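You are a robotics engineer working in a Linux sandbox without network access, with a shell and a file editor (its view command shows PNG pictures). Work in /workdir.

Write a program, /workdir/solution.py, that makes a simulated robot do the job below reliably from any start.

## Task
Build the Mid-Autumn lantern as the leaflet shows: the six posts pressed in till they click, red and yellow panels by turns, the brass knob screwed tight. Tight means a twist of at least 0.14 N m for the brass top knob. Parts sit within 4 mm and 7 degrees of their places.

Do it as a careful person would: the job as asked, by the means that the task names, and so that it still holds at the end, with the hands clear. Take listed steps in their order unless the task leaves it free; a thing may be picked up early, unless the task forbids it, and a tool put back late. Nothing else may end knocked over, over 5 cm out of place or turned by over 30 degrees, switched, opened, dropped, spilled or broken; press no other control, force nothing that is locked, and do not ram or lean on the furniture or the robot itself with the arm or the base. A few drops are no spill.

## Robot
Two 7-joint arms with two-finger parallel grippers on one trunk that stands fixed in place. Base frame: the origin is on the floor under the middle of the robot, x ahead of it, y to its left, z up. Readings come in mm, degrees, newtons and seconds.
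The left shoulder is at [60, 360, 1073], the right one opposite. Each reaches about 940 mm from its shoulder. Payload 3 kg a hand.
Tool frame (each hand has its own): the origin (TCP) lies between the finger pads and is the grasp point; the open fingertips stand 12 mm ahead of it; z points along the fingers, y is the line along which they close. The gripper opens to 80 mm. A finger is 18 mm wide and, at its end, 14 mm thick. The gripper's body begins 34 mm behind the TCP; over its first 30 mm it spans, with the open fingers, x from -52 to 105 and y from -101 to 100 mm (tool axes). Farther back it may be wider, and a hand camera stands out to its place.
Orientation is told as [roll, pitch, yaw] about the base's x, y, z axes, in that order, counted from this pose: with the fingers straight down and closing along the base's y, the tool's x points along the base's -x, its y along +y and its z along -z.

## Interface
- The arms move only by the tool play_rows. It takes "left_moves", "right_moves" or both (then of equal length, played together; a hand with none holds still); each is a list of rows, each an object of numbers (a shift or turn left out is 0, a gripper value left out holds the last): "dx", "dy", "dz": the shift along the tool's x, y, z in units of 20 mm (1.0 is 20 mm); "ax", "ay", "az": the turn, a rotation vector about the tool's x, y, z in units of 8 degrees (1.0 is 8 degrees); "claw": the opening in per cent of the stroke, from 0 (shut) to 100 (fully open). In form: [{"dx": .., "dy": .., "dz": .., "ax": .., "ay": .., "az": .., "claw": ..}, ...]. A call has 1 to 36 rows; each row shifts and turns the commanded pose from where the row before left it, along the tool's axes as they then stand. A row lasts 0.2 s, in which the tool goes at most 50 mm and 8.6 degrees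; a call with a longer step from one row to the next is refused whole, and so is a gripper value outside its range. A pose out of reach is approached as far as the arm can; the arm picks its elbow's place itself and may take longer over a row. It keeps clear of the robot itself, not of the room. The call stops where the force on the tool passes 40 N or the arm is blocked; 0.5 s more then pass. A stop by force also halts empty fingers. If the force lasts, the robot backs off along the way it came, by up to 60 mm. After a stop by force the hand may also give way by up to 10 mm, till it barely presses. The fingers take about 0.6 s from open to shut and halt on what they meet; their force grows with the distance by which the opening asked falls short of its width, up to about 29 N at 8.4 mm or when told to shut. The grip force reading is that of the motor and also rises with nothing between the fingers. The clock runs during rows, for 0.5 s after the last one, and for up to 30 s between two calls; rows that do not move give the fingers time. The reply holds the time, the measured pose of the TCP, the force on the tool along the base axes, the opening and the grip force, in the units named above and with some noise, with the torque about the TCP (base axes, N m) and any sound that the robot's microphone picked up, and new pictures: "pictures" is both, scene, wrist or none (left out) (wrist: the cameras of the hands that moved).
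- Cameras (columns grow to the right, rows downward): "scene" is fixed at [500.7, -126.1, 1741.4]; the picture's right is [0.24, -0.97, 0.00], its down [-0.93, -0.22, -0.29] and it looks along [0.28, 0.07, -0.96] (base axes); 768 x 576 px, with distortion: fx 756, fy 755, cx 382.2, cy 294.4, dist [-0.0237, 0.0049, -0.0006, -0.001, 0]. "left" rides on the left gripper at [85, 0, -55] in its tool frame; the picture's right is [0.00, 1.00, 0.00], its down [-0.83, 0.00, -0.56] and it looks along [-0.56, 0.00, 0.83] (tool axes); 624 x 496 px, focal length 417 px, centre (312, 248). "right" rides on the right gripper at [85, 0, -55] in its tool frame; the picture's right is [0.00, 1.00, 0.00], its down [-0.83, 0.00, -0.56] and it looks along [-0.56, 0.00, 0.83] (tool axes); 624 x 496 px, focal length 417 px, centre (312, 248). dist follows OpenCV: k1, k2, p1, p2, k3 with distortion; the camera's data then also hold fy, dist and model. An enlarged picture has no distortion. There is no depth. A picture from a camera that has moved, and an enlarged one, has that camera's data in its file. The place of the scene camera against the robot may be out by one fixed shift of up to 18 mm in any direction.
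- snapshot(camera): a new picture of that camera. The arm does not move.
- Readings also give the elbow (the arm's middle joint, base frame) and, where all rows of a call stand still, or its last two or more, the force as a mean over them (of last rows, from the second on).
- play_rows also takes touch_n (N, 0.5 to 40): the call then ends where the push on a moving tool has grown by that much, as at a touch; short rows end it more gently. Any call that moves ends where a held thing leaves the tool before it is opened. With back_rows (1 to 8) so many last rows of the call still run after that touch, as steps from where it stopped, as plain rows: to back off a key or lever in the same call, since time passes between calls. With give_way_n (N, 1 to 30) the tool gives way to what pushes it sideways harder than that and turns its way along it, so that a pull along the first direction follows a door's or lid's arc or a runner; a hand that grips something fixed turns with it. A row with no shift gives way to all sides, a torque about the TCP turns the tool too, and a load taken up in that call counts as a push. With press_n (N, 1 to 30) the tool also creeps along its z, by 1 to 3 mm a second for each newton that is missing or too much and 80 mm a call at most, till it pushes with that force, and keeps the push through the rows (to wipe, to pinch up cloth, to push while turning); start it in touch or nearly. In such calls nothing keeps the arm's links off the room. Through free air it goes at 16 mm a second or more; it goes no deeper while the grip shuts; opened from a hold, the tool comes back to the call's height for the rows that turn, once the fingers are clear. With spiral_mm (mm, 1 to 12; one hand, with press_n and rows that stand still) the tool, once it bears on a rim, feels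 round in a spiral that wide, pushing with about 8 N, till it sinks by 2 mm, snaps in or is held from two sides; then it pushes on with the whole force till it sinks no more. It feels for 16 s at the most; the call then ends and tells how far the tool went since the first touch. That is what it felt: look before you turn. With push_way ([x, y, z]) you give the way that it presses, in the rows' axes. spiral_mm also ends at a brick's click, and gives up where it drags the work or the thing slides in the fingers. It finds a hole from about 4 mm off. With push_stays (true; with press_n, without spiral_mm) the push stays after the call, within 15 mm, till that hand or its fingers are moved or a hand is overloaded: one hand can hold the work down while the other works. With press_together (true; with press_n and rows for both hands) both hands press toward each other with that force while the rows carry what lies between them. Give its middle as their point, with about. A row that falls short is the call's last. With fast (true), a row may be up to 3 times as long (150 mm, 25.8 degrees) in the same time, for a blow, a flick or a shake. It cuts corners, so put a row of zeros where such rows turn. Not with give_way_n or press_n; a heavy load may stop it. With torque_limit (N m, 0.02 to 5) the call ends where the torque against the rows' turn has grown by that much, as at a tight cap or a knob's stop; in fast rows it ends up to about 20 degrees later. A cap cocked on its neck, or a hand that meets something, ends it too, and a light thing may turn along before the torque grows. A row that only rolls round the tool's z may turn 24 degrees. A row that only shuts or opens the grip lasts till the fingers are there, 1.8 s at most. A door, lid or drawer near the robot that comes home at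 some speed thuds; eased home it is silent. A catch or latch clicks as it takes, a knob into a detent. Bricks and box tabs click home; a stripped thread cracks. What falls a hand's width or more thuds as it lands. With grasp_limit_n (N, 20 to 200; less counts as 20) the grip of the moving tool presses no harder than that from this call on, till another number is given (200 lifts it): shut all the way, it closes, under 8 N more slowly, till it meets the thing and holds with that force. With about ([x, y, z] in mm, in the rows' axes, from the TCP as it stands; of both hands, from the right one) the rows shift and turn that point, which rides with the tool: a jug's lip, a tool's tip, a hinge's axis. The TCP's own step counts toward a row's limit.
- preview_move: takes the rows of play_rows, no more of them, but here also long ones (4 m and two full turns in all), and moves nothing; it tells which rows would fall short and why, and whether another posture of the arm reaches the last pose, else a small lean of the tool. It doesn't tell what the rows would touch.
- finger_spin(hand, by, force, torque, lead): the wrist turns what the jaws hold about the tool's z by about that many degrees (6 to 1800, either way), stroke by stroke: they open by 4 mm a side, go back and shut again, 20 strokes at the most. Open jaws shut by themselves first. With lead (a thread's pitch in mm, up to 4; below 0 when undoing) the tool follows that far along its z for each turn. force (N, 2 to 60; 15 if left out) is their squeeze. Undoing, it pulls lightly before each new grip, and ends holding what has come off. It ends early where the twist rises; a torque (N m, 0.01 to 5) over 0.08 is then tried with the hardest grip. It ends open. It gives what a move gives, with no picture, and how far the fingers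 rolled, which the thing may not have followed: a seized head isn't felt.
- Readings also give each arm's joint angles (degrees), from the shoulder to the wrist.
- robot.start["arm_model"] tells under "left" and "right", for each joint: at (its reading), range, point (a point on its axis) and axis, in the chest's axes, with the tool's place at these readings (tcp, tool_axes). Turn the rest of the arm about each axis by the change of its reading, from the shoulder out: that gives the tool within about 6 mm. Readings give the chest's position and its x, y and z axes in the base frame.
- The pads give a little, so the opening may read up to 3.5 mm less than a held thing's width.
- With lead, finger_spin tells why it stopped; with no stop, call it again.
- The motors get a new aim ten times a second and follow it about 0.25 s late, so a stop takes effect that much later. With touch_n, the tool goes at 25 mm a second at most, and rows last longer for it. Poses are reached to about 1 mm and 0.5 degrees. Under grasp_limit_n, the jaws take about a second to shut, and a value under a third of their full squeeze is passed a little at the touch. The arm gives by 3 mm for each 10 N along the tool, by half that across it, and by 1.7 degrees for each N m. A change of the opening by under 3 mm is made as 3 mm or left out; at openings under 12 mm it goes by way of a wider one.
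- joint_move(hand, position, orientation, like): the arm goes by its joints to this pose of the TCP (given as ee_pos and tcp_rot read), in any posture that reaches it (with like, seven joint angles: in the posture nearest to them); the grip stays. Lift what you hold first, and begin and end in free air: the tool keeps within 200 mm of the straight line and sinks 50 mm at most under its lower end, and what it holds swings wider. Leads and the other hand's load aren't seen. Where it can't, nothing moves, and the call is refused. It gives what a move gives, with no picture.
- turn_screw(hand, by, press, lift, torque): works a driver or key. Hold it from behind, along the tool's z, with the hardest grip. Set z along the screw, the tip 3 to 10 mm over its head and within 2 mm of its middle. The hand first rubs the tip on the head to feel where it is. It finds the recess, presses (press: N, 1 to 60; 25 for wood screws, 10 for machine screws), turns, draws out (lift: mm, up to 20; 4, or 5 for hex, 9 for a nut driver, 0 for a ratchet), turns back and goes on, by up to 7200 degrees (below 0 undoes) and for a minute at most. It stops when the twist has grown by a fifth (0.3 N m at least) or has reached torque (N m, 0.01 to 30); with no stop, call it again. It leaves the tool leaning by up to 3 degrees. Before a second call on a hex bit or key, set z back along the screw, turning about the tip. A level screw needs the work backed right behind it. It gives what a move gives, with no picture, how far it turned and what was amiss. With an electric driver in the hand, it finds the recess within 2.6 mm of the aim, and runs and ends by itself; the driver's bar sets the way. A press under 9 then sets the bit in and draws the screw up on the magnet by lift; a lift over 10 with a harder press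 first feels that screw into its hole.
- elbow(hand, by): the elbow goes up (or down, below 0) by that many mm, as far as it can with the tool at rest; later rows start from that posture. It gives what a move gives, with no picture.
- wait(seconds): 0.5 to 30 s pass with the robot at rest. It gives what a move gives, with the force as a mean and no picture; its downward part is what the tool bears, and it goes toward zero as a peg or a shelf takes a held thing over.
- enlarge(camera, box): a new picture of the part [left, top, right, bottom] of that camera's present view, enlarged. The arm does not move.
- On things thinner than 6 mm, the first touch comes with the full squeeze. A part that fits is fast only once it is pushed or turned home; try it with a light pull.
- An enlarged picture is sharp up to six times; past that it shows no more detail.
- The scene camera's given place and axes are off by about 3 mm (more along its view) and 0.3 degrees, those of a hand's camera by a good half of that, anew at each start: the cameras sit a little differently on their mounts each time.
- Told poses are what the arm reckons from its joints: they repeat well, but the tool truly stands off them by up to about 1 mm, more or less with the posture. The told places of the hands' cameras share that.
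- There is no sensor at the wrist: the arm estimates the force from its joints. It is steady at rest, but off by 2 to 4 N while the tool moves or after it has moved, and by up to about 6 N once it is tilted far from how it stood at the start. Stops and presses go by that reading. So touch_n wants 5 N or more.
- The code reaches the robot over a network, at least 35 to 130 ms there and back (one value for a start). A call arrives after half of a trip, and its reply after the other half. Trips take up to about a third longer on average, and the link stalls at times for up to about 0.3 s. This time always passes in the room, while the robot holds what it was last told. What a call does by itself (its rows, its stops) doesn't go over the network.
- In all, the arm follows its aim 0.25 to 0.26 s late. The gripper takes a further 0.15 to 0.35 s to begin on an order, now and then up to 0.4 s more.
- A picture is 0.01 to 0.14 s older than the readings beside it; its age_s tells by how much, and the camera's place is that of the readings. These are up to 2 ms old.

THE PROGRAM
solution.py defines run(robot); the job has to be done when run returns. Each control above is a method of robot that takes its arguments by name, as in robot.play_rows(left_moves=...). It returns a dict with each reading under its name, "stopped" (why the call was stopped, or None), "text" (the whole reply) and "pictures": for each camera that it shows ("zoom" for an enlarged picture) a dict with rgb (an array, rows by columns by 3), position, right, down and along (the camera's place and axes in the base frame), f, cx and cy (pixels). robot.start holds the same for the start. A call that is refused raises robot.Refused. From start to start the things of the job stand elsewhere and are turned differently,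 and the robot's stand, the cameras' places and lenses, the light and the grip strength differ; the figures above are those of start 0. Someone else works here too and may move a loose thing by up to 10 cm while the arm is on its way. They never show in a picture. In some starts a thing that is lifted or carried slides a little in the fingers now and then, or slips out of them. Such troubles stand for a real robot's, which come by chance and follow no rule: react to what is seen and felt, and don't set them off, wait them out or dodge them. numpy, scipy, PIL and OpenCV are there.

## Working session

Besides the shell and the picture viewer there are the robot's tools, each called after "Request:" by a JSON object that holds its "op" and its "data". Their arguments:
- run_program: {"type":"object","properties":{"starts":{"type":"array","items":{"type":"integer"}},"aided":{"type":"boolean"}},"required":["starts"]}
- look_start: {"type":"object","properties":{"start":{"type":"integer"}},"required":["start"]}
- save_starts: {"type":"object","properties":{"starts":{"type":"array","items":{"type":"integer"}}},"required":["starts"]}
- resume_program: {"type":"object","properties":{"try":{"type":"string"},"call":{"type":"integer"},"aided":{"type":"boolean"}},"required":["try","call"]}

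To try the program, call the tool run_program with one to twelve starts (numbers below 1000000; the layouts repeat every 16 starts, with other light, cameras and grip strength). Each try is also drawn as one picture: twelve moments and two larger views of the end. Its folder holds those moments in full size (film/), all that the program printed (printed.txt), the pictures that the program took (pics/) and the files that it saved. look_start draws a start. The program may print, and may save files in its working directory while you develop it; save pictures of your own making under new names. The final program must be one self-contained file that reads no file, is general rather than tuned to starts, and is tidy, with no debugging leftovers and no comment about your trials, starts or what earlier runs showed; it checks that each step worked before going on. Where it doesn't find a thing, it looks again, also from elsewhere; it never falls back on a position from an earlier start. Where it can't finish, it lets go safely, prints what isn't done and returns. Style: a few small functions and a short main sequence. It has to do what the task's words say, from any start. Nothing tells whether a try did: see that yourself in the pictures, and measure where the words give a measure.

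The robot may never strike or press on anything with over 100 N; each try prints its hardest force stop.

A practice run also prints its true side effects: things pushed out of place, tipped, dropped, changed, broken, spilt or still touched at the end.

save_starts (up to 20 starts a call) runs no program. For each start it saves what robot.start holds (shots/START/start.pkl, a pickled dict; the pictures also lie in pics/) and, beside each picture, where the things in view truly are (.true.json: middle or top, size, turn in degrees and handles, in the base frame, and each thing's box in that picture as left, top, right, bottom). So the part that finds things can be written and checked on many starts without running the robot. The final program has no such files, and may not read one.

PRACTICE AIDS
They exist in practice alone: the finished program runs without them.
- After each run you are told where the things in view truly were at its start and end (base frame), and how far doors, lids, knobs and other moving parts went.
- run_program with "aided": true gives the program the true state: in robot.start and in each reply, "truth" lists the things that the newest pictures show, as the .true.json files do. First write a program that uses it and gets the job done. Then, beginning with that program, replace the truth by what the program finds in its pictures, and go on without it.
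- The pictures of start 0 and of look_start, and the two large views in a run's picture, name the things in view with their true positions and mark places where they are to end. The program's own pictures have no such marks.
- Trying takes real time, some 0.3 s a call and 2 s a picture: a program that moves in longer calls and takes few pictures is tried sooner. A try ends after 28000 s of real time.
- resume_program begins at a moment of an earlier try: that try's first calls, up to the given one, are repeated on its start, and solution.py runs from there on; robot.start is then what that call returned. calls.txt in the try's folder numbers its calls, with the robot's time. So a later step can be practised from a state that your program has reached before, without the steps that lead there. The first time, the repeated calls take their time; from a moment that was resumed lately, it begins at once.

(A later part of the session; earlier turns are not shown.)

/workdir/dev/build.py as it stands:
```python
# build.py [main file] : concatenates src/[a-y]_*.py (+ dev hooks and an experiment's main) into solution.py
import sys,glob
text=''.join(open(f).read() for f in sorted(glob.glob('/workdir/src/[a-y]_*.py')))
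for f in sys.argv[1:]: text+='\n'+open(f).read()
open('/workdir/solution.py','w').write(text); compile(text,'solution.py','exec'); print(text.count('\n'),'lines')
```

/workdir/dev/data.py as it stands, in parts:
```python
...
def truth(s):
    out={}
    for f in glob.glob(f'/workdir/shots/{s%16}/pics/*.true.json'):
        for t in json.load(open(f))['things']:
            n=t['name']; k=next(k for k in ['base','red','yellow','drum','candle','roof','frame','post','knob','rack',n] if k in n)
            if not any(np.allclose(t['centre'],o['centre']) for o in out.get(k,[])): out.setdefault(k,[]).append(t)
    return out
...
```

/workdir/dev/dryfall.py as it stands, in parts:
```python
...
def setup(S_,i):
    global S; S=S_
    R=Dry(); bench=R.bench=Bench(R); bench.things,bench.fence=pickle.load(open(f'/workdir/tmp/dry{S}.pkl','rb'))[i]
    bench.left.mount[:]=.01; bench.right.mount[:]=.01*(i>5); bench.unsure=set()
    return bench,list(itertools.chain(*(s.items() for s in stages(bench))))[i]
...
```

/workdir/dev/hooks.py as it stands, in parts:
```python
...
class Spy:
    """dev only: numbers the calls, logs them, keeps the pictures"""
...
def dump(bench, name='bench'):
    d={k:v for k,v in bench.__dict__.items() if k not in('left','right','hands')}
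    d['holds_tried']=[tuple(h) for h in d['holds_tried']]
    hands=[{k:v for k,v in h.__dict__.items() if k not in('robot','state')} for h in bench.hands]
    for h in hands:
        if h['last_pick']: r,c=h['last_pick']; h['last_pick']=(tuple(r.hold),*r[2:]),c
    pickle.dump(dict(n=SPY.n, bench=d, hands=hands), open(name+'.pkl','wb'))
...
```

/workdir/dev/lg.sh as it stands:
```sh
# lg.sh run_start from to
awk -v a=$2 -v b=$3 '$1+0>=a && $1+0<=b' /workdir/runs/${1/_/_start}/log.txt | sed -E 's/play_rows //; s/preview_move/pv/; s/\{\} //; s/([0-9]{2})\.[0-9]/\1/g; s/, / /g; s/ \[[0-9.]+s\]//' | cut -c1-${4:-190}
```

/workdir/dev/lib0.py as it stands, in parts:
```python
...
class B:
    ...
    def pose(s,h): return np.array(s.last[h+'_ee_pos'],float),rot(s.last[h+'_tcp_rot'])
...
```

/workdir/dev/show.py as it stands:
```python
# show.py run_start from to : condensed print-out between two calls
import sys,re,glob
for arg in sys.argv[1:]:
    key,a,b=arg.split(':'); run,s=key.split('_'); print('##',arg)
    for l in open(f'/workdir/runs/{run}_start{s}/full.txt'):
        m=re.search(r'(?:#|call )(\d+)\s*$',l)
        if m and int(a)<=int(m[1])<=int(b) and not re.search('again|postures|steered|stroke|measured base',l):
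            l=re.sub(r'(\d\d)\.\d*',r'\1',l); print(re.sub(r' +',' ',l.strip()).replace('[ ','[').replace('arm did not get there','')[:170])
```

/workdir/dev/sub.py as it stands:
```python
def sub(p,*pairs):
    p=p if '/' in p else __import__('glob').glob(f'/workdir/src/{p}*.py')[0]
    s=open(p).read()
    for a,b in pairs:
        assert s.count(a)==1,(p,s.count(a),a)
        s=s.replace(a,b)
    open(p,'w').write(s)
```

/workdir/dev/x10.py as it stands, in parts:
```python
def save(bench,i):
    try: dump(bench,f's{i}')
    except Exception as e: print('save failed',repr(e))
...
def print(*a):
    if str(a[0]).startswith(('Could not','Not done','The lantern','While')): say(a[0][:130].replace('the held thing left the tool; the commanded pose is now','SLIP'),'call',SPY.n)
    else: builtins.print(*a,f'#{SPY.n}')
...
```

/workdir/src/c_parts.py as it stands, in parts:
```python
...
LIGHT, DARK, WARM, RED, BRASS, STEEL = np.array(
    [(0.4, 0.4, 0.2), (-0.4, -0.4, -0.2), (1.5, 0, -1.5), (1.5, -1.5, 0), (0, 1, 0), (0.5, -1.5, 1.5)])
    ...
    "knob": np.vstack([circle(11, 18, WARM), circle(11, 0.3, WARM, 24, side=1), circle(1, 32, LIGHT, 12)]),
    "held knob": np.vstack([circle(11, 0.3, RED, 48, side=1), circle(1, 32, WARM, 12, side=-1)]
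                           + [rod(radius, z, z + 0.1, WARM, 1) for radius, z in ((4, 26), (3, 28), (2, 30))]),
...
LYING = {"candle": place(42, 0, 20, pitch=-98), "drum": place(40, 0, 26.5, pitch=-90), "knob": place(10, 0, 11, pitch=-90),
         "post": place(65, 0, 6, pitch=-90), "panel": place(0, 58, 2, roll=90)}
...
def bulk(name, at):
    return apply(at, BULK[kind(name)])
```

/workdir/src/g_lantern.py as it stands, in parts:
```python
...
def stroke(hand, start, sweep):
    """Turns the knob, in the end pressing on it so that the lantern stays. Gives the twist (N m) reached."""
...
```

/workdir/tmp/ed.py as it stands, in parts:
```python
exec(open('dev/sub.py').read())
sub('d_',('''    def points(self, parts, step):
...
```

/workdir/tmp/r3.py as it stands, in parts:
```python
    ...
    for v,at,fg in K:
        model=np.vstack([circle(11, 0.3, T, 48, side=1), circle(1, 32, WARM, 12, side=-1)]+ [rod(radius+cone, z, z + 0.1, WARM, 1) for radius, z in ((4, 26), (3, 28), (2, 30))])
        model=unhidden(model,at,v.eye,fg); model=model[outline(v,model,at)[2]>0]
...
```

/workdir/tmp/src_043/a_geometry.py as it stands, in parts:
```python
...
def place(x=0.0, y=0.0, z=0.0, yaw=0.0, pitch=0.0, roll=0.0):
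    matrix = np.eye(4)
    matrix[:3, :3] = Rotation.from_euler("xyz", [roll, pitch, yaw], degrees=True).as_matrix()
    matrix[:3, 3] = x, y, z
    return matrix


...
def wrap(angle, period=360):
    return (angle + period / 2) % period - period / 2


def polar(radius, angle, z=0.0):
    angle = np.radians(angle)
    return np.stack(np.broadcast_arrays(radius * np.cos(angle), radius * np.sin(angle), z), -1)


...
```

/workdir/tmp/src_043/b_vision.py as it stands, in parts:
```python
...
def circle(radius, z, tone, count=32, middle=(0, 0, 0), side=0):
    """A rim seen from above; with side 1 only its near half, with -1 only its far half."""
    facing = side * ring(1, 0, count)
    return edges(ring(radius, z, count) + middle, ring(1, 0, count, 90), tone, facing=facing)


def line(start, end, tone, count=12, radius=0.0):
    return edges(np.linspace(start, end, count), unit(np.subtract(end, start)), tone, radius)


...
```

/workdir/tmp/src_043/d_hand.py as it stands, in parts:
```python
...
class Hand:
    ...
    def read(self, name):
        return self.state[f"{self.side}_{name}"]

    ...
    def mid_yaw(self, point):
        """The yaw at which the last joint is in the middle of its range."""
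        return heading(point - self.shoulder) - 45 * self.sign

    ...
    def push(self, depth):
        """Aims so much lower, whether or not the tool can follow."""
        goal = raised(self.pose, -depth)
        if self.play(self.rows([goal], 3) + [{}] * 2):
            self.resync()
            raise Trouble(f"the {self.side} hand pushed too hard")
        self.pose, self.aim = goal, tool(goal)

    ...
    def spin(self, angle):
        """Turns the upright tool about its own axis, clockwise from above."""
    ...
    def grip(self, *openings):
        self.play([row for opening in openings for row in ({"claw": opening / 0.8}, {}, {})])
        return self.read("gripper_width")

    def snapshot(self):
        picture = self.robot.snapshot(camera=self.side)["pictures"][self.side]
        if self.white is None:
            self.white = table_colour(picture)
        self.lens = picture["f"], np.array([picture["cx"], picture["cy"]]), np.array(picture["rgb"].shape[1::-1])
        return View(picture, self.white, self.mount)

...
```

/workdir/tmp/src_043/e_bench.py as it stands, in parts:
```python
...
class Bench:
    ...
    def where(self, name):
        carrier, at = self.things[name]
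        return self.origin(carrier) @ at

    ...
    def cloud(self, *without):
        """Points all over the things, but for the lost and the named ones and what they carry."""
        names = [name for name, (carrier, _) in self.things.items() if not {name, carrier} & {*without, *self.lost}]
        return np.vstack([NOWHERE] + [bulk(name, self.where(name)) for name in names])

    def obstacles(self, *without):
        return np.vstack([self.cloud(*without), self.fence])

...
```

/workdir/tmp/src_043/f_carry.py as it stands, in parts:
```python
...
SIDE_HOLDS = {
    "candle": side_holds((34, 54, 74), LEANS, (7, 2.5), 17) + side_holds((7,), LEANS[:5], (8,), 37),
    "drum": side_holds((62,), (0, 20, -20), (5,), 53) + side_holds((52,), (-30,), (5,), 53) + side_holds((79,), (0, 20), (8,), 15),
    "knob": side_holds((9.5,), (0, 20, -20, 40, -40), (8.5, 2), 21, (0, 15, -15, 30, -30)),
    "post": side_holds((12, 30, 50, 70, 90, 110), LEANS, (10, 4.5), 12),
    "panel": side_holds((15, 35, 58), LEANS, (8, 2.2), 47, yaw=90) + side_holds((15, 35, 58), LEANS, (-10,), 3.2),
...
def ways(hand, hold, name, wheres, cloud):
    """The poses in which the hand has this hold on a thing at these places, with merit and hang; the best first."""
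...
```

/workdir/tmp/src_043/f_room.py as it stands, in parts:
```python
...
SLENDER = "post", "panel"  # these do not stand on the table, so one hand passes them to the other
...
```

```bash
cd /workdir && python - <<'E'
exec(open('dev/sub.py').read())
sub('c_parts',("circle(11, 0.3, RED, 48, side=1)","circle(11, 0.3, WARM + DARK, 48, side=1)"),("((4, 26), (3, 28), (2, 30))","((4.1, 26), (3.1, 28), (2.1, 30))"))
E
for f in runs/043_*/full.txt; do echo -n "${f:14:2}: "; grep stroke $f | awk '{printf "%s%s ", ($3==0?"s":""), $4}'; grep stroke $f | tail -1 | awk '{printf " z%s",$7}'; d=$(dirname $f); echo " g$(grep -oE ' g[0-9.]+' $d/log.txt | tail -60 | tr -d ' g' | sort -n | tail -1)"; done; cat runs/043_start80/printed.txt | tail -3; ls runs/043_start80 | grep -v "^[vfs][0-9t]" 
```

```text
80: -0.01 -0.04 0.03 0.0 -0.06 0.11 s-0.01 s-0.02 s0.01 0.01 0.21 s0.19 s0.24 s0.22  z928.9] g44.5
81: 0.0 -0.02 -0.11 -0.07 -0.12 -0.14 0.0 0.05 0.06 0.22 s0.02 s0.11 s0.09 s0.16  z928.4] g25.0
82: 0.05 0.02 -0.01 -0.05 0.0 0.01 -0.01 -0.03 0.15 s0.16 s0.16 s0.14 s0.06  z928.4] g30.5
83: -0.01 0.08 s-0.03 s0.01 s-0.03 0.01 0.06 -0.02 0.02 0.02 0.17 s0.2 s0.15 s0.12 s0.16  z930.1] g23.5
84: 0.02 -0.02 0.01 -0.01 -0.04 -0.02 0.02 0.03 0.2 s0.14 s0.06 s0.11 s0.24  z928.4] g28.6
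85: -0.11 -0.01 0.07 0.02 -0.02 0.02 0.04 0.02 0.12 s0.2 s0.08 s0.05 s0.09 s0.21  z929.5] g24.6
86: -0.06 -0.05 -0.05 -0.01 0.05 0.05 -0.03 0.0 0.21 s0.18 s0.15 s0.18 s0.16  z928.5] g33.6
87: -0.01 -0.06 0.01 -0.01 -0.03 0.02 0.01 -0.03 0.22 s0.07 s0.2 s0.21 s0.23  z929.1] g32.7
88: -0.02 -0.02 0.0 -0.02 -0.01 0.0 -0.05 0.02 0.17 s0.24 s0.2 s0.16 s0.22  z929.8] g39.5
89: -0.06 -0.04 0.03 0.03 -0.02 -0.09 0.02 0.01 0.29 s0.27 s0.32 s0.11  z929.2] g43.6
90: 0.05 -0.04 -0.01 -0.02 -0.07 -0.02 -0.02 0.01 0.18 s-0.01 s-0.01 s0.21 s0.2 s0.15 s0.12 s0.2  z929.1] g27.5
91: -0.06 -0.02 -0.02 -0.03 -0.01 -0.05 -0.01 -0.01 0.25 s0.14 s0.21 s0.16  z928.7] g33.7
The lantern is built. call 689
calls.txt
film
film.png
full.txt
log.txt
pics
printed.txt
solution.py
```

```bash
cd /workdir && cat dev/x13.py; grep -E "stroke|over the" runs/043_start83/full.txt | cut -c1-90; bash dev/lg.sh 043_83 655 668
```

```text
def rel(robot):
    t={}
    for look in (lambda:robot.enlarge(camera='left',box=[260,330,364,412]),lambda:robot.snapshot(camera='left'),lambda:robot.snapshot(camera='scene')):
        if 'knob' not in t or 'base' not in t: t.update({t['name'][-4:]:t for t in look()['truth']})
    if 'knob' not in t or 'base' not in t: return np.nan,np.nan
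    return wrap(t['knob']['yaw']-t['base']['yaw']),t['base']['yaw']
def run(robot):
    robot=Spy(robot,826); h=Hand(robot,'left'); D=[]
    T=lambda: h.read('wrist_torque')[2]
    def to(start): h.roll(h.pose[3]-h.mid_yaw(h.pose[:3])-start)
    def turn(angle,press=4,pace=8,start=None):
        if start is not None: to(start)
        h.grip(0)
        if press: h.push(press)
        h.roll(angle,pace); a=T(); f=h.read('wrist_force')[2]; h.grip(36); b=T(); f-=h.read('wrist_force')[2]
        if press: h.push(-press)
        r=rel(robot); return f'{r[0]:.0f}/{r[1]:.0f}:{a-b:+.2f}F{f:.0f}'
    print('start',rel(robot))
    print('run down',*[turn(120,0,24,60) for _ in range(6)])
    for start in (0,70,-60,30):
        print('undo',turn(-24,4,8,start-40),turn(-12,0))
        to(start+10); to(start); h.push(4); base=[]
        for j in range(12): h.roll(4); base.append(T())
        h.push(-4); to(start+10); to(start); h.grip(0); h.push(4); row=[]
        for j in range(12):
            h.roll(4); r=rel(robot); row.append(f'{r[0]:.0f}/{r[1]:.0f}:{T()-base[j]:+.2f}')
        a=T(); h.grip(36); print(*row,f'open {a-T():+.2f}'); h.push(-4)
        print('undo',turn(-24,4,8,start))
    for press,angle,pace in ((0,24,8),(2,24,8),(4,24,8),(4,24,24),(6,24,24),(6,24,8),(8,24,24),(4,48,24)):
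        print('undo',turn(-24,4,8,0),turn(-24,3,8,0))
        print('  ',press,angle,pace,*[turn(angle,press,pace,90*(i%2)-45) for i in range(5)])
   over the tip -1.0155066936609956 #582
   stroke 120 192 -0.01 [635.3, -102.1, 930.1]  #598
   stroke 120 192 0.08 [635.3, -102.3, 930.0]  #605
   stroke 100 0 -0.03 [635.5, -101.9, 929.4]  #611
   stroke -60 0 0.01 [634.8, -102.1, 930.1]  #617
   stroke 20 0 -0.03 [635.2, -101.8, 930.0]  #623
   stroke 120 192 0.01 [635.4, -102.4, 929.7]  #630
   stroke 120 192 0.06 [635.0, -101.7, 930.1]  #637
   stroke 120 192 -0.02 [635.1, -102.2, 930.5]  #644
   stroke 120 192 0.02 [635.6, -101.7, 930.4]  #651
   stroke 120 192 0.02 [635.8, -101.5, 930.3]  #658
   stroke 120 192 0.17 [635.4, -101.7, 930.4]  #665
   stroke 100 0 0.2 [635.3, -101.8, 930.0]  #671
   stroke -60 0 0.15 [635.7, -101.2, 930.3]  #677
   stroke 20 0 0.12 [635.6, -102.2, 929.9]  #683
   stroke 100 0 0.16 [636.0, -101.7, 930.1]  #689
655 l 4 t1217 [635 -102 929] [0.1 -0.3 -155] F[-0.7 -3.0 4.4] w20 g23 q[18 46 29 75 -22 63 -105]  
656 l 4 t1218 [635 -103 929] [0.2 0.1 156] F[-0.3 -6.0 6.8] w20 g23 q[13 48 36 75 -29 65 -150]  
657 l 3 t1220 [635 -103 929] [0.1 0.0 156] F[1.5 -2.3 0.2] w35 g0.1 q[13 48 36 75 -29 65 -150]  
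658 l 4 t1222 [635 -101 930] [0.1 0.1 156] F[1.3 -3.4 -0.5] w35 g0.0 q[13 48 36 75 -29 65 -150]  
659 l 12 t1225 [635 -102 930] [-0.2 0.0 36] F[2.3 -2.2 0.1] w35 g0.0 q[41 42 -3.3 76 2.7 60 73]  
660 l 3 t1226 [635 -102 930] [-0.2 0.0 36] F[1.5 -1.1 0.1] w21 g23 q[41 42 -3.3 76 2.7 60 73]  
661 l 10 t1229 [635 -101 929] [0.0 -0.2 -155] F[2.0 -2.3 -1.5] w21 g23 q[18 46 29 75 -23 63 -105]  
662 l 4 t1230 [635 -101 929] [0.1 -0.1 -155] F[-0.2 -0.6 6.9] w21 g23 q[18 46 29 75 -23 63 -105]  
663 l 4 t1232 [635 -102 928] [0.1 0.0 156] F[1.6 -2.3 7.5] w20 g23 q[13 48 36 75 -29 65 -150]  
664 l 3 t1233 [635 -102 928] [0.1 0.0 156] F[1.7 -3.1 2.0] w36 g0.0 q[13 48 36 75 -29 65 -150]  
665 l 4 t1235 [635 -101 930] [0.1 0.0 156] F[1.4 -4.3 1.0] w36 g0.2 q[13 48 36 75 -29 65 -150]  
666 l 12 t1238 [635 -101 929] [-0.4 0.0 16] F[1.7 -2.3 1.4] w36 g0.0 q[38 42 0.2 77 0.2 60 54]  
667 l 3 t1239 [635 -102 929] [-0.4 0.0 16] F[1.4 -4.1 1.6] w21 g22 q[38 42 0.2 77 0.2 60 54]  
668 l 4 t1241 [635 -103 929] [-0.4 -0.1 16] F[1.2 -5.2 7.2] w21 g22 q[38 42 0.1 76 0.1 60 55]  
```

```bash
cd /workdir && cat > dev/x16.py <<'E'
def rel(robot):
    t={}
    for look in (lambda:robot.enlarge(camera='left',box=[260,330,364,412]),lambda:robot.snapshot(camera='left'),lambda:robot.snapshot(camera='scene')):
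        if 'knob' not in t or 'base' not in t: t.update({t['name'][-4:]:t for t in look()['truth']})
    if 'knob' not in t or 'base' not in t: return np.nan,np.nan
    return wrap(t['knob']['yaw']-t['base']['yaw']),t['base']['yaw']
def run(robot):
    import contextlib,io
    robot=Spy(robot,700); h=Hand(robot,'left'); D=[]; rng=np.random.default_rng(0); zero=rel(robot)[0]
    T=lambda: h.read('wrist_torque')[2]
    def turn(angle,press):
        h.spin(h.pose[3]-h.mid_yaw(h.pose[:3])-rng.uniform(-60,90)); h.grip(0); h.push(press)
        h.spin(angle); a=T(); h.grip(36); b=T(); h.push(-press)
        r=rel(robot); D.append((angle,-wrap(r[0]-zero),a-b,r[1])); return f'{D[-1][1]:.0f}:{a-b:+.2f}'
    for cycle in range(5):
        print('undo',turn(-40,4),turn(-35,2),'| on',*[turn(12,4) for _ in range(7)],end=' | standard ')
        for i in range(4):
            with contextlib.redirect_stdout(io.StringIO()): t=stroke(h,80*((i+cycle)%3)-60,0)
            r=rel(robot); print(f'{-wrap(r[0]-zero):.0f}/{r[1]:.0f}:{t:+.2f}',end=' ')
        print()
    pickle.dump(D,open('D.pkl','wb'))
E
python dev/build.py dev/hooks.py dev/x16.py; grep stroke runs/043_start81/full.txt | tail -1
```

```text
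1554 lines
   stroke 20 0 0.16 [630.8, -51.7, 928.4]  #689
```

Request:
{"op": "resume_program", "data": {"try": "043_start83", "call": 689, "aided": true}}

```text
start 83: the program ran to its end; ended at 1868 s after 458 calls; force stops 0; side effects: none; picture: runs/045_start83/film.png
truly, at the start (base frame, mm): lantern base middle [817.0, -45.0, 822.0], turned -87.0 degrees; red silk panel middle [727.0, -219.0, 790.0], turned -19.0 degrees; yellow silk panel middle [690.0, -325.0, 790.0], turned -19.0 degrees; red silk panel middle [715.0, -253.0, 790.0], turned -19.0 degrees; shadow drum middle [672.0, 384.0, 759.0], turned 96.0 degrees; yellow silk panel middle [678.0, -361.0, 790.0], turned -19.0 degrees; red silk panel middle [703.0, -289.0, 790.0], turned -19.0 degrees; yellow silk panel middle [665.0, -399.0, 790.0], turned -19.0 degrees; green lantern roof middle [805.0, 195.0, 741.0], turned -90.0 degrees; electric candle middle [596.0, 238.0, 762.0], turned -6.0 degrees; six-sided top frame middle [640.0, 90.0, 727.0], turned -80.0 degrees; bamboo post middle [863.0, -194.0, 797.0], turned -14.0 degrees; bamboo post middle [853.0, -235.0, 797.0], turned -14.0 degrees; bamboo post middle [842.0, -275.0, 797.0], turned -14.0 degrees; bamboo post middle [832.0, -316.0, 797.0], turned -14.0 degrees; bamboo post middle [822.0, -357.0, 797.0], turned -14.0 degrees
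truly, at the end (base frame, mm): lantern base middle [636.0, -104.0, 822.0], turned 25.0 degrees; yellow silk panel middle [660.0, -153.0, 794.0], turned 25.0 degrees; red silk panel middle [691.0, -107.0, 794.0], turned 85.0 degrees; shadow drum middle [636.0, -103.0, 797.0], turned -120.0 degrees; red silk panel middle [601.0, -155.0, 794.0], turned 145.0 degrees; green lantern roof middle [635.0, -104.0, 891.0], turned -6.0 degrees; six-sided top frame middle [636.0, -104.0, 863.0], turned -155.0 degrees; bamboo post middle [691.0, -142.0, 802.0], turned 162.0 degrees; bamboo post middle [630.0, -171.0, 802.0], turned 40.0 degrees; brass top knob middle [636.0, -104.0, 928.0], turned -94.0 degrees; panel rack middle [696.0, -307.0, 736.0], turned -109.0 degrees; post rack middle [837.0, -296.0, 734.0], turned -104.0 degrees; toffee middle [612.0, -540.0, 728.0], turned -90.0 degrees; lantern leaflet middle [1014.0, -120.0, 853.0], turned -90.0 degrees; nougat middle [696.0, -540.0, 728.0], turned -90.0 degrees
undo -0:-0.07 -0:-0.05 | on -0:+0.08 -0:+0.09 -0:+0.15 -0:+0.12 1:+0.12 1:+0.13 1:+0.09 | standard 1/-165:+0.26 1/171:+0.24 1/163:+0.16 1/144:+0.09 
undo 1:-0.09 1:-0.05 | on 1:+0.07 1:-0.02 1:+0.15 1:+0.18 1:+0.01 1:+0.15 1:+0.13 | standard 1/153:+0.11 1/152:+0.04 6/127:+0.23 6/111:+0.04 
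undo 5:-0.21 6:-0.03 | on 5:+0.14 5:+0.12 5:+0.19 6:+0.22 6:+0.20 6:+0.14 6:+0.04 | standard 6/105:+0.16 6/94:+0.12 6/85:+0.17 6/74:+0.19 
undo 6:-0.21 5:-0.04 | on 6:+0.12 6:+0.15 6:+0.12 6:+0.03 6:+0.04 6:+0.13 6:+0.17 | standard 6/82:+0.09 7/82:+0.13 7/78:+0.18 7/37:+0.20 
undo 6:-0.01 7:-0.06 | on 7:+0.14 7:+0.08 7:+0.23 7:+0.10 6:+0.09 6:+0.08 7:+0.12 | standard 7/65:+0.11 7/62:+0.10 7/38:+0.23 7/25:+0.15
```

```bash
cd /workdir; cat > tmp/p1.py <<'E'
import glob,numpy as np
for f in sorted(glob.glob('runs/036_*/truth.txt')+glob.glob('runs/045*/truth.txt')):
    best=[]
    for l in open(f):
        n,t=l.split(' ',1); t=eval(t); b=[x for x in t if x['name']=='lantern base']; P=[x for x in t if 'silk' in x['name']]
        if not b: continue
        b=b[0]; out=[]
        for p in P:
            d=np.subtract(p['middle'],b['middle'])[:2]
            if np.hypot(*d)>70 or p['middle'][2]>796: continue
            a=(np.degrees(np.arctan2(d[1],d[0]))-b['yaw'])%60-30; r=np.hypot(*d); e=(r*np.cos(np.radians(a))-58.89,r*np.sin(np.radians(a)))
            out.append(f'{e[0]:+.1f},{e[1]:+.1f}={np.hypot(*e):.1f}')
        if len(out)>=max(len(best)-1,1): best=out; N=n
    if best: print(f[5:16],N,*best)
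print(t[0])
E
python tmp/p1.py
```

```text
Traceback (most recent call last):
  File "/workdir/tmp/p1.py", line 9, in <module>
    d=np.subtract(p['middle'],b['middle'])[:2]
                  ~^^^^^^^^^^
KeyError: 'middle'
```

```bash
cd /workdir && tail -1 runs/045*/truth.txt | cut -c1-700
```

```text
1158 [{'name': 'lantern base', 'centre': [636.0, -104.0, 822.0], 'size': [166.0, 144.0, 204.0], 'yaw': 25.0, 'tilt': 0, 'foot_top_z': [720.0, 924.0]}, {'name': 'red silk panel', 'centre': [610.0, -50.0, 794.0], 'size': [48.0, 4.0, 116.0], 'yaw': -155.0, 'tilt': 0, 'foot_top_z': [736.0, 852.0]}, {'name': 'yellow silk panel', 'centre': [580.0, -100.0, 794.0], 'size': [48.0, 4.0, 116.0], 'yaw': 85.0, 'tilt': 4, 'foot_top_z': [736.0, 852.0]}, {'name': 'red silk panel', 'centre': [601.0, -155.0, 794.0], 'size': [48.0, 4.0, 116.0], 'yaw': 145.0, 'tilt': 4, 'foot_top_z': [736.0, 852.0]}, {'name': 'yellow silk panel', 'centre': [666.0, -58.0, 794.0], 'size': [48.0, 4.0, 116.0], 'yaw': 145.0, 'tilt':
```

```bash
cd /workdir && sed -i "s/'middle'/'centre'/g; /^print(t/d" tmp/p1.py && python tmp/p1.py; ls start0 start0/pics; cat start0/pics/000_scene.json | head -c 600
```

```text
036_start68 609 +4.0,+0.6=4.1 +3.7,+0.1=3.7 +0.5,-0.7=0.8 -4.4,+0.2=4.4 +2.9,-1.1=3.2 -0.7,-1.1=1.3
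036_start69 629 -0.1,+0.8=0.8 -3.2,+0.8=3.3 +3.7,+0.1=3.7 +3.4,+0.7=3.5 -0.2,+0.1=0.2 -0.4,+0.2=0.5
036_start70 589 +1.8,+0.8=2.0 -3.0,+1.3=3.3 +0.8,-0.3=0.9 +4.4,+0.2=4.4 +3.0,+0.1=3.0 +3.5,-0.7=3.6
036_start72 593 -0.1,+0.8=0.8 -0.1,+0.8=0.8 -0.4,+0.2=0.5 -0.2,-0.8=0.8 -3.7,-0.5=3.8 +0.6,+0.8=0.9
036_start73 550 +3.7,-0.1=3.7 -3.5,+0.2=3.5 +3.3,+0.8=3.4 +3.7,-0.1=3.7 -3.5,+0.2=3.5 -3.7,+0.5=3.8
036_start74 520 +3.1,+1.3=3.4 -1.2,-0.0=1.2 -1.3,+0.7=1.5 -3.2,-0.0=3.2 +0.8,+0.6=1.0 -1.3,-0.3=1.3
036_start76 542 -3.5,-0.2=3.5 -0.2,-0.8=0.8 -0.2,+0.1=0.2 +1.2,+1.5=1.9 +0.3,+1.4=1.4 +4.1,-0.1=4.1
036_start78 579 +3.8,-0.8=3.8 -4.1,+0.4=4.2 -3.5,+0.9=3.6 +3.6,+0.9=3.7 -3.4,+0.1=3.4 +3.1,+0.2=3.2
036_start79 573 -2.6,-0.7=2.7 -4.4,-1.6=4.6 +4.1,+0.1=4.1 -0.7,+1.1=1.3 -0.1,-0.8=0.8
045_start83 702 -3.3,+0.3=3.3 +2.9,+1.4=3.2 -3.6,+1.9=4.0 +3.5,+0.4=3.5 +2.9,+1.2=3.2 -3.5,+1.1=3.6
start0:
pics

start0/pics:
000_left.json
000_left.png
000_right.json
000_right.png
000_scene.json
000_scene.png
{"position": [500.7, -126.1, 1741.4], "right": [0.2351, -0.972, 0.0], "down": [-0.9297, -0.2249, -0.2915], "along": [0.2834, 0.0685, -0.9566], "f": 756.0, "cx": 382.2, "cy": 294.4, "fy": 755.0, "dist": [-0.0237, 0.0049, -0.0006, -0.001, 0], "model": "radial", "age_s": 0.073}
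```

View /workdir/start0/pics/000_scene.png

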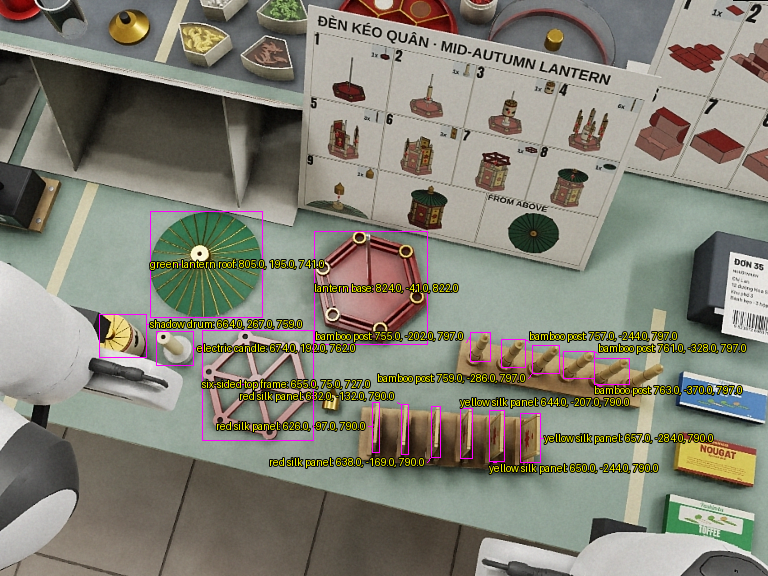

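```bash
cd /workdir && cat > dev/reachmap.py <<'E'
# reachmap.py kind layout... : where a lying part can be gripped (last of its kind)
import sys; A=sys.argv[1:]; sys.argv=sys.argv[:1]; exec(open('/workdir/dev/dryfall.py').read())
K=A[0]
for S_ in map(int,A[1:]):
    i=dict(candle=2,drum=3,post=11,panel=17,knob=20)[K]
    bench,(label,step)=setup(S_,i); name=step[1] if K!='knob' else 'knob'; cloud=bench.obstacles(name); tree=KDTree(cloud[:,:2])
    im=np.full((400,1000,3),255,np.uint8); px=lambda p:(int(420-p[1]),int(930-p[0]))
    for p in cloud: cv2.circle(im,px(p),1,(0,0,0) if p[2]>770 else (170,170,170),-1)
    ok=tot=0
    for x in range(565,900,36):
      for y in range(-520,200,36) if K in SLENDER else range(-200,420,36):
        for yaw in range(0,180,30):
            at=place(x,y,720,yaw)@LYING[K]
            if tree.query(bulk(name,at)[:,:2])[0].min()<4 or min(norm((x,y)-bench.where(k)[:2,3]) for k in('base','frame'))<70: continue
            good=any(ways(h,hold,name,[at],cloud) for hold in SIDE_HOLDS[K] for h in bench.hands); ok+=good; tot+=1
            d=polar(14,yaw); cv2.line(im,px((x,y,0)-d),px((x,y,0)+d),(0,170,0) if good else (255,0,0),1,cv2.LINE_AA)
    print(S_,ok,tot); Image.fromarray(im).save(f'/workdir/tmp/map{S_}.png')
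E
export OMP_NUM_THREADS=1 OPENBLAS_NUM_THREADS=1; time (python dev/reachmap.py post 1 & python dev/reachmap.py post 5; wait); python -c "
from PIL import Image; import numpy as np
Image.fromarray(np.vstack([np.array(Image.open(f'/workdir/tmp/map{s}.png')) for s in (1,5)])).save('/workdir/tmp/m.png')"
```

```text
5 203 342
1 156 283
real	0m31.459s
user	0m53.389s
sys	0m4.574s
```

View /workdir/tmp/m.png

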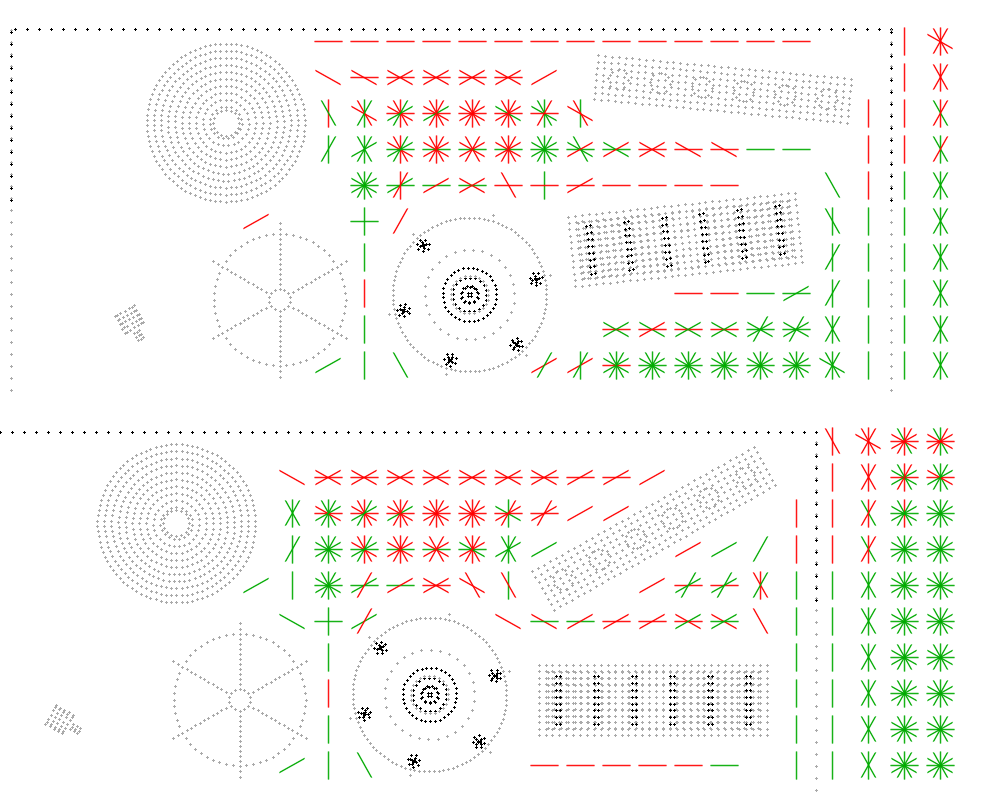

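```bash
cd /workdir && ls runs/036_start77/st*.pkl runs/036_start79/st*.pkl | head -8 | tr '\n' ' '; grep -E "^==|Could" runs/036_start77/full.txt | head -12 | tail -4 | cut -c1-120;  grep -E "^==|Could" runs/036_start79/full.txt | sed -n 14,20p | cut -c1-120; python dev/resume.py 036_77:st185:8:8 042_5:sr382:6:6
```

```text
runs/036_start77/st110.pkl runs/036_start77/st185.pkl runs/036_start77/st217.pkl runs/036_start77/st237.pkl runs/036_start77/st257.pkl runs/036_start77/st282.pkl runs/036_start77/st302.pkl runs/036_start79/st398.pkl == 7 press in post 2 call 175 t 335.3
Could not press in post 2: the right arm did not get there: stopped in row 4 (right hand): the held thing left the tool;
== 8 press in post 3 call 213 t 393.6
Could not press in post 3: the post is not where it should be. call 217
== 13 slide in panel 2 call 312 t 551.6
== 14 slide in panel 3 call 337 t 594.8
== 15 slide in panel 4 call 361 t 629.3
== 16 slide in panel 5 call 385 t 665.4
Could not slide in panel 5: the right arm did not get there: stopped in row 19 (right hand): the held thing left the too
== 17 slide in panel 6 call 428 t 753.8
== 18 put on the frame call 454 t 803.3
1623 lines
resume 036_start77 call 185
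resume 042_start5 call 382
```

```bash
cd /workdir && python dev/resume.py 036_77:st185:7:8 042_5:sr382:6:6 036_79:st398:16:17
```

```text
1623 lines
resume 036_start77 call 185
resume 042_start5 call 382
resume 036_start79 call 398
```

Request:
{"op": "resume_program", "data": {"try": "036_start77", "call": 185}}

```text
start 77: the program ran to its end; ended at 1104 s after 330 calls; force stops 0; side effects: none; picture: runs/046_start77/film.png
truly, at the start (base frame, mm): lantern base middle [819.0, -35.0, 822.0], turned -88.0 degrees; red silk panel middle [658.0, -117.0, 790.0], turned 3.0 degrees; yellow silk panel middle [664.0, -229.0, 790.0], turned 3.0 degrees; red silk panel middle [660.0, -153.0, 790.0], turned 3.0 degrees; shadow drum middle [723.0, 336.0, 759.0], turned 1.0 degrees; yellow silk panel middle [665.0, -267.0, 790.0], turned 3.0 degrees; red silk panel middle [662.0, -191.0, 790.0], turned 3.0 degrees; yellow silk panel middle [667.0, -307.0, 790.0], turned 3.0 degrees; green lantern roof middle [805.0, 195.0, 741.0], turned -90.0 degrees; electric candle middle [668.0, 238.0, 762.0], turned -3.0 degrees; six-sided top frame middle [637.0, 107.0, 727.0], turned -98.0 degrees; bamboo post middle [768.0, -162.0, 797.0], turned 1.0 degrees; bamboo post middle [769.0, -204.0, 797.0], turned 1.0 degrees; bamboo post middle [769.0, -246.0, 797.0], turned 1.0 degrees; bamboo post middle [770.0, -288.0, 797.0], turned 1.0 degrees; bamboo post middle [771.0, -330.0, 797.0], turned 1.0 degrees
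truly, at the end (base frame, mm): lantern base middle [638.0, 8.0, 822.0], turned -71.0 degrees; red silk panel middle [657.0, -118.0, 790.0], turned 3.0 degrees; yellow silk panel middle [664.0, -229.0, 790.0], turned 3.0 degrees; red silk panel middle [660.0, -153.0, 790.0], turned 3.0 degrees; shadow drum middle [638.0, 8.0, 797.0], turned -27.0 degrees; yellow silk panel middle [665.0, -267.0, 790.0], turned 3.0 degrees; red silk panel middle [662.0, -191.0, 790.0], turned 3.0 degrees; yellow silk panel middle [667.0, -307.0, 790.0], turned 3.0 degrees; green lantern roof middle [805.0, 195.0, 741.0], turned -90.0 degrees; electric candle middle [637.0, 8.0, 778.0], turned 156.0 degrees; six-sided top frame middle [630.0, 201.0, 727.0], turned 90.0 degrees; bamboo post middle [767.0, -160.0, 797.0], turned 0.0 degrees; bamboo post middle [767.0, -201.0, 797.0], turned 0.0 degrees; bamboo post middle [766.0, -243.0, 797.0], turned 0.0 degrees; bamboo post middle [616.0, 72.0, 802.0], turned 4.0 degrees; bamboo post middle [682.0, 59.0, 802.0], turned -94.0 degrees
Could not press in post 3: the post is not where it should be. call 261
Could not press in post 3: the post cannot be found. call 345
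Could not press in post 3: the post cannot be found. call 433
The lantern is built. call 515
```

Request:
{"op": "resume_program", "data": {"try": "042_start5", "call": 382}}

```text
start 5: the program ran to its end; ended at 1519 s after 269 calls; force stops 1, the hardest at 72 N; side effects: none; picture: runs/047_start5/film.png
truly, at the start (base frame, mm): lantern base middle [802.0, 35.0, 822.0], turned -86.0 degrees; red silk panel middle [636.0, -138.0, 790.0], turned 0.0 degrees; yellow silk panel middle [635.0, -250.0, 790.0], turned 0.0 degrees; red silk panel middle [635.0, -174.0, 790.0], turned 0.0 degrees; shadow drum middle [747.0, 374.0, 759.0], turned -13.0 degrees; yellow silk panel middle [635.0, -288.0, 790.0], turned 0.0 degrees; red silk panel middle [635.0, -212.0, 790.0], turned 0.0 degrees; yellow silk panel middle [635.0, -328.0, 790.0], turned 0.0 degrees; green lantern roof middle [805.0, 245.0, 741.0], turned -90.0 degrees; electric candle middle [632.0, 411.0, 762.0], turned -35.0 degrees; six-sided top frame middle [635.0, 139.0, 727.0], turned 92.0 degrees; bamboo post middle [750.0, -140.0, 797.0], turned 30.0 degrees; bamboo post middle [771.0, -176.0, 797.0], turned 30.0 degrees; bamboo post middle [792.0, -212.0, 797.0], turned 30.0 degrees; bamboo post middle [813.0, -249.0, 797.0], turned 30.0 degrees; bamboo post middle [834.0, -285.0, 797.0], turned 30.0 degrees
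truly, at the end (base frame, mm): lantern base middle [636.0, -11.0, 822.0], turned -74.0 degrees; red silk panel middle [636.0, -139.0, 790.0], turned 0.0 degrees; yellow silk panel middle [635.0, -250.0, 790.0], turned 0.0 degrees; red silk panel middle [635.0, -176.0, 790.0], turned -1.0 degrees; shadow drum middle [753.0, 513.0, 757.0], turned -13.0 degrees; yellow silk panel middle [634.0, -290.0, 790.0], turned -1.0 degrees; red silk panel middle [635.0, -214.0, 790.0], turned -1.0 degrees; yellow silk panel middle [631.0, -329.0, 790.0], turned 0.0 degrees; green lantern roof middle [805.0, 245.0, 741.0], turned -90.0 degrees; electric candle middle [636.0, -11.0, 778.0], turned 99.0 degrees; six-sided top frame middle [631.0, 180.0, 727.0], turned 120.0 degrees; bamboo post middle [750.0, -139.0, 797.0], turned 30.0 degrees; bamboo post middle [771.0, -176.0, 797.0], turned 30.0 degrees; bamboo post middle [792.0, -212.0, 797.0], turned 30.0 degrees; bamboo post middle [813.0, -249.0, 797.0], turned 30.0 degrees; bamboo post middle [834.0, -286.0, 797.0], turned 28.0 degrees
Could not press in post 1: the right arm did not get there: stopped in row 8 (right hand): the force on the tool changed by as muc call 389
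Could not press in post 1: the right arm did not get there: stopped in row 8 (right hand): the force on the tool changed by as muc call 443
Could not press in post 1: the right arm did not get there: stopped in row 7 (right hand): the force on the tool changed by as muc call 498
Could not press in post 1: the right arm did not get there: stopped in row 8 (right hand): the force on the tool changed by as muc call 555
The lantern is built. call 651
```

Request:
{"op": "resume_program", "data": {"try": "036_start79", "call": 398}}

```text
start 79: the program ran to its end; ended at 962 s after 117 calls; force stops 0; side effects: none; picture: runs/048_start79/film.png
truly, at the start (base frame, mm): lantern base middle [792.0, -46.0, 822.0], turned -85.0 degrees; red silk panel middle [684.0, -181.0, 790.0], turned -11.0 degrees; yellow silk panel middle [662.0, -290.0, 790.0], turned -11.0 degrees; red silk panel middle [677.0, -216.0, 790.0], turned -11.0 degrees; shadow drum middle [701.0, 400.0, 759.0], turned 46.0 degrees; yellow silk panel middle [655.0, -328.0, 790.0], turned -11.0 degrees; red silk panel middle [670.0, -253.0, 790.0], turned -11.0 degrees; yellow silk panel middle [647.0, -367.0, 790.0], turned -11.0 degrees; green lantern roof middle [805.0, 195.0, 741.0], turned -90.0 degrees; electric candle middle [593.0, 334.0, 762.0], turned -112.0 degrees; six-sided top frame middle [608.0, 165.0, 727.0], turned -165.0 degrees; bamboo post middle [848.0, -177.0, 797.0], turned 5.0 degrees; bamboo post middle [851.0, -218.0, 797.0], turned 5.0 degrees; bamboo post middle [855.0, -260.0, 797.0], turned 5.0 degrees; bamboo post middle [858.0, -302.0, 797.0], turned 5.0 degrees; bamboo post middle [862.0, -344.0, 797.0], turned 5.0 degrees
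truly, at the end (base frame, mm): lantern base middle [635.0, -53.0, 822.0], turned -77.0 degrees; red silk panel middle [689.0, -41.0, 794.0], turned -77.0 degrees; yellow silk panel middle [577.0, -67.0, 794.0], turned -77.0 degrees; shadow drum middle [635.0, -53.0, 797.0], turned -90.0 degrees; yellow silk panel middle [674.0, -95.0, 794.0], turned 43.0 degrees; red silk panel middle [618.0, -109.0, 794.0], turned -18.0 degrees; yellow silk panel middle [653.0, 3.0, 794.0], turned -17.0 degrees; green lantern roof middle [805.0, 195.0, 741.0], turned -90.0 degrees; six-sided top frame middle [608.0, 165.0, 727.0], turned -165.0 degrees; bamboo post middle [650.0, -119.0, 802.0], turned 13.0 degrees; bamboo post middle [585.0, -99.0, 802.0], turned 58.0 degrees; bamboo post middle [570.0, -33.0, 802.0], turned -33.0 degrees; bamboo post middle [685.0, -7.0, 802.0], turned -77.0 degrees; bamboo post middle [700.0, -73.0, 802.0], turned 103.0 degrees; brass top knob middle [610.0, 295.0, 731.0], turned 1.0 degrees; toffee middle [612.0, -540.0, 728.0], turned -90.0 degrees
The lantern is built. call 515
```

```bash
cd /workdir && python dev/show.py 046_77:185:520 047_5:382:660 048_79:398:520 | cut -c1-175
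```

```text
## 046_77:185:520
== 7 press in post 2 call 185 t 350 #185
hunted post 1 0.59 [760 -306 797] tilt 25 #215
located post 1 0.58 [760 -305 800] tilt 25 heading 112 #231
plan post 1 right [0 111 0 0 12 14 0 0] [0.4, 8.3] [752 -287 842 11 -5.02 -24] [681 60 847 -11 0. 0. ] #233
picked post 1 12 [0.47 -0.57 -1.19] #238
measured post 1 0.89 [0.13 0.03 0.09] #242
short 1.2999572592532331 [-0.1, 0.5, 5.7] #251
pressed 8 [-1.4, -0.5, 15] snap #252
measured post 1 0.95 [-0.06 -0.03 0. ] #257
== 8 press in post 3 call 257 t 503 #257
plan post 2 right [0 111 0 0 12 14 0 0] [10, 10] [770 -284 843 46 0. 0. ] [615 73 847 -11 0. 0. ] #259
measured post 2 0.27 [5.32 6.71 0. ] #261
Could not press in post 3: the post is not where it should be. call 261
hunted post 2 0.59 [769 -278 800] tilt 9 #295
located post 2 0.49 [717 -267 895] tilt 165 heading 54 #311
hunted post 2 0.51 [664 -532 747] tilt 113 #311
located post 2 0.42 [670 -557 725] tilt 90 heading 90 #327
hunted post 2 0.51 [882 41 781] tilt 134 #327
located post 2 0.54 [927 39 807] tilt 18 heading 146 #345
Could not press in post 3: the post cannot be found. call 345
hunted post 2 0.6 [769 -278 798] tilt 8 #381
located post 2 0.5 [718 -266 890] tilt 162 heading 61 #397
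hunted post 2 0.51 [665 -534 746] tilt 112 #397
located post 2 0.43 [669 -524 725] tilt 90 heading -90 #413
hunted post 2 0.52 [648 34 864] tilt 162 #413
located post 2 0.42 [679 17 946] tilt 0 heading 0 #433
Could not press in post 3: the post cannot be found. call 433
hunted post 2 0.6 [769 -279 799] tilt 9 #466
located post 2 0.57 [768 -278 792] tilt 8 heading 85 #482
plan post 2 right [0 111 0 -12 12 14 0 0] [10, 9.8] [769 -272 839 76 -3.94 -1.16] [615 73 847 78 -12 0. ] #484
picked post 2 11 [-1.16 -0.5 -1.41] #489
measured post 2 0.89 [1.33 0.73 2.36] #495
short 1.0144396208994522 [-0.2, -0.8, 0.8] #503
pressed 12 [-1.6, 0.8, 14] snap #505
measured post 2 0.87 [-0.05 -0.06 0. ] #510
The lantern is built. call 515
## 047_5:382:660
== 6 press in post 1 call 382 t 924 #382
plan post 0 right [-3.92 12 0. -105 12 14 0. 0. ] [3.1, 4.9] [770 -286 744 22 -15 -0. ] [680 45 1011 90 -63 0. ] #386
Could not press in post 1: the right : stopped in row 8 (right hand): the force on the tool changed by as muc call 389
hunted post 0 0.62 [819 -266 740] tilt 90 #422
located post 0 0.67 [819 -265 740] tilt 90 heading 22 #438
plan post 0 right [-3.92 12 0. -105 12 14 0. 0. ] [3.2, 4.9] [771 -285 744 22 -15 -0. ] [680 45 1011 90 -63 0. ] #440
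Could not press in post 1: the right : stopped in row 8 (right hand): the force on the tool changed by as muc call 443
hunted post 0 0.63 [818 -266 740] tilt 90 #477
located post 0 0.68 [819 -265 740] tilt 90 heading 23 #493
plan post 0 right [-9.42 12 0. -105 12 14 0. 3. ] [3.1, 4.9] [770 -285 749 22 -15 -0. ] [680 41 1015 90 -63 0. ] #495
Could not press in post 1: the right : stopped in row 7 (right hand): the force on the tool changed by as muc call 498
hunted post 0 0.61 [818 -265 740] tilt 90 #533
located post 0 0.68 [818 -266 740] tilt 90 heading 22 #550
plan post 0 right [-3.92 12 0. -105 12 14 0. 0. ] [3.3, 4.9] [770 -285 744 22 -15 -0. ] [680 45 1011 90 -63 0. ] #552
Could not press in post 1: the right : stopped in row 8 (right hand): the force on the tool changed by as muc call 555
hunted post 0 0.63 [818 -266 740] tilt 90 #591
located post 0 0.69 [819 -265 740] tilt 90 heading 22 #607
plan post 0 right [-9.42 12 0. -105 12 14 0. 3. ] [3.3, 4.9] [770 -285 749 22 -15 -0. ] [680 41 1015 90 -63 0. ] #609
picked post 0 10 [0.76 0.08 -0.61] #615
plan post 0 left [0 111 0 12 12 14 0 0] [8.2, 9.3] [679 112 1083 -89 -29 0. ] [701 -26 847 -223 12 0. ] #618
picked post 0 11 [0.07 0.08 -0.84] #623
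measured post 0 0.74 [-2.74 0.21 -0.14] #631
short 0.09695945984719856 [-1.4, 0.1, 1.0] #639
pressed 8 [-3.7, 2.6, 13] snap #640
measured post 0 0.79 [-0.29 -0.08 -0. ] #645
The lantern is built. call 651
## 048_79:398:520
== 16 slide in panel 5 call 398 t 694 #398
hunted panel 4 0.77 [690 -266 757] tilt 90 #429
located panel 4 0.77 [690 -266 756] tilt 90 heading 126 #447
plan panel 4 right [-9.8 35 90 -90 47 14 0. 3. ] [3.5, 6.3] [677 -248 766 -53 0. -0. ] [680 56 1032 90 -48 -0. ] #449
picked panel 4 46 [1.02 0.63 -1.52] #455
plan panel 4 left [12 117 0. 25 3.2 8. 0. 0. ] [0.4, 2.8] [668 116 1086 -163 18 44] [574 -54 853 -257 25 0. ] #458
picked panel 4 3.2 [-0.58 0.55 0.14] #463
measured panel 4 1.0 [-0.45 -1.14 -1.29] #471
short -0.07565123969357046 [-1.3, 3.4, 0.8] #479
measured panel 4 0.95 [-0.75 2.76 0. ] #483
== 17 slide in panel 6 call 483 t 893 #483
plan panel 5 right [9.5 117 0. 30 3.2 8. 0. 0. ] [7.7, 4.0] [640 -326 849 169 30 0. ] [668 -102 853 222 30 0. ] #488
measured panel 5 0.98 [-3.61 -4.27 0. ] #490
picked panel 5 3.4 [0.56 0.23 -0.02] #494
measured panel 5 1.0 [-0.83 1.21 -0.13] #498
short 0.07598973904896411 [3.5, -1.2, 0.7] #506
measured panel 5 0.98 [-0.04 -3.64 0. ] #510
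The lantern is built. call 515
```

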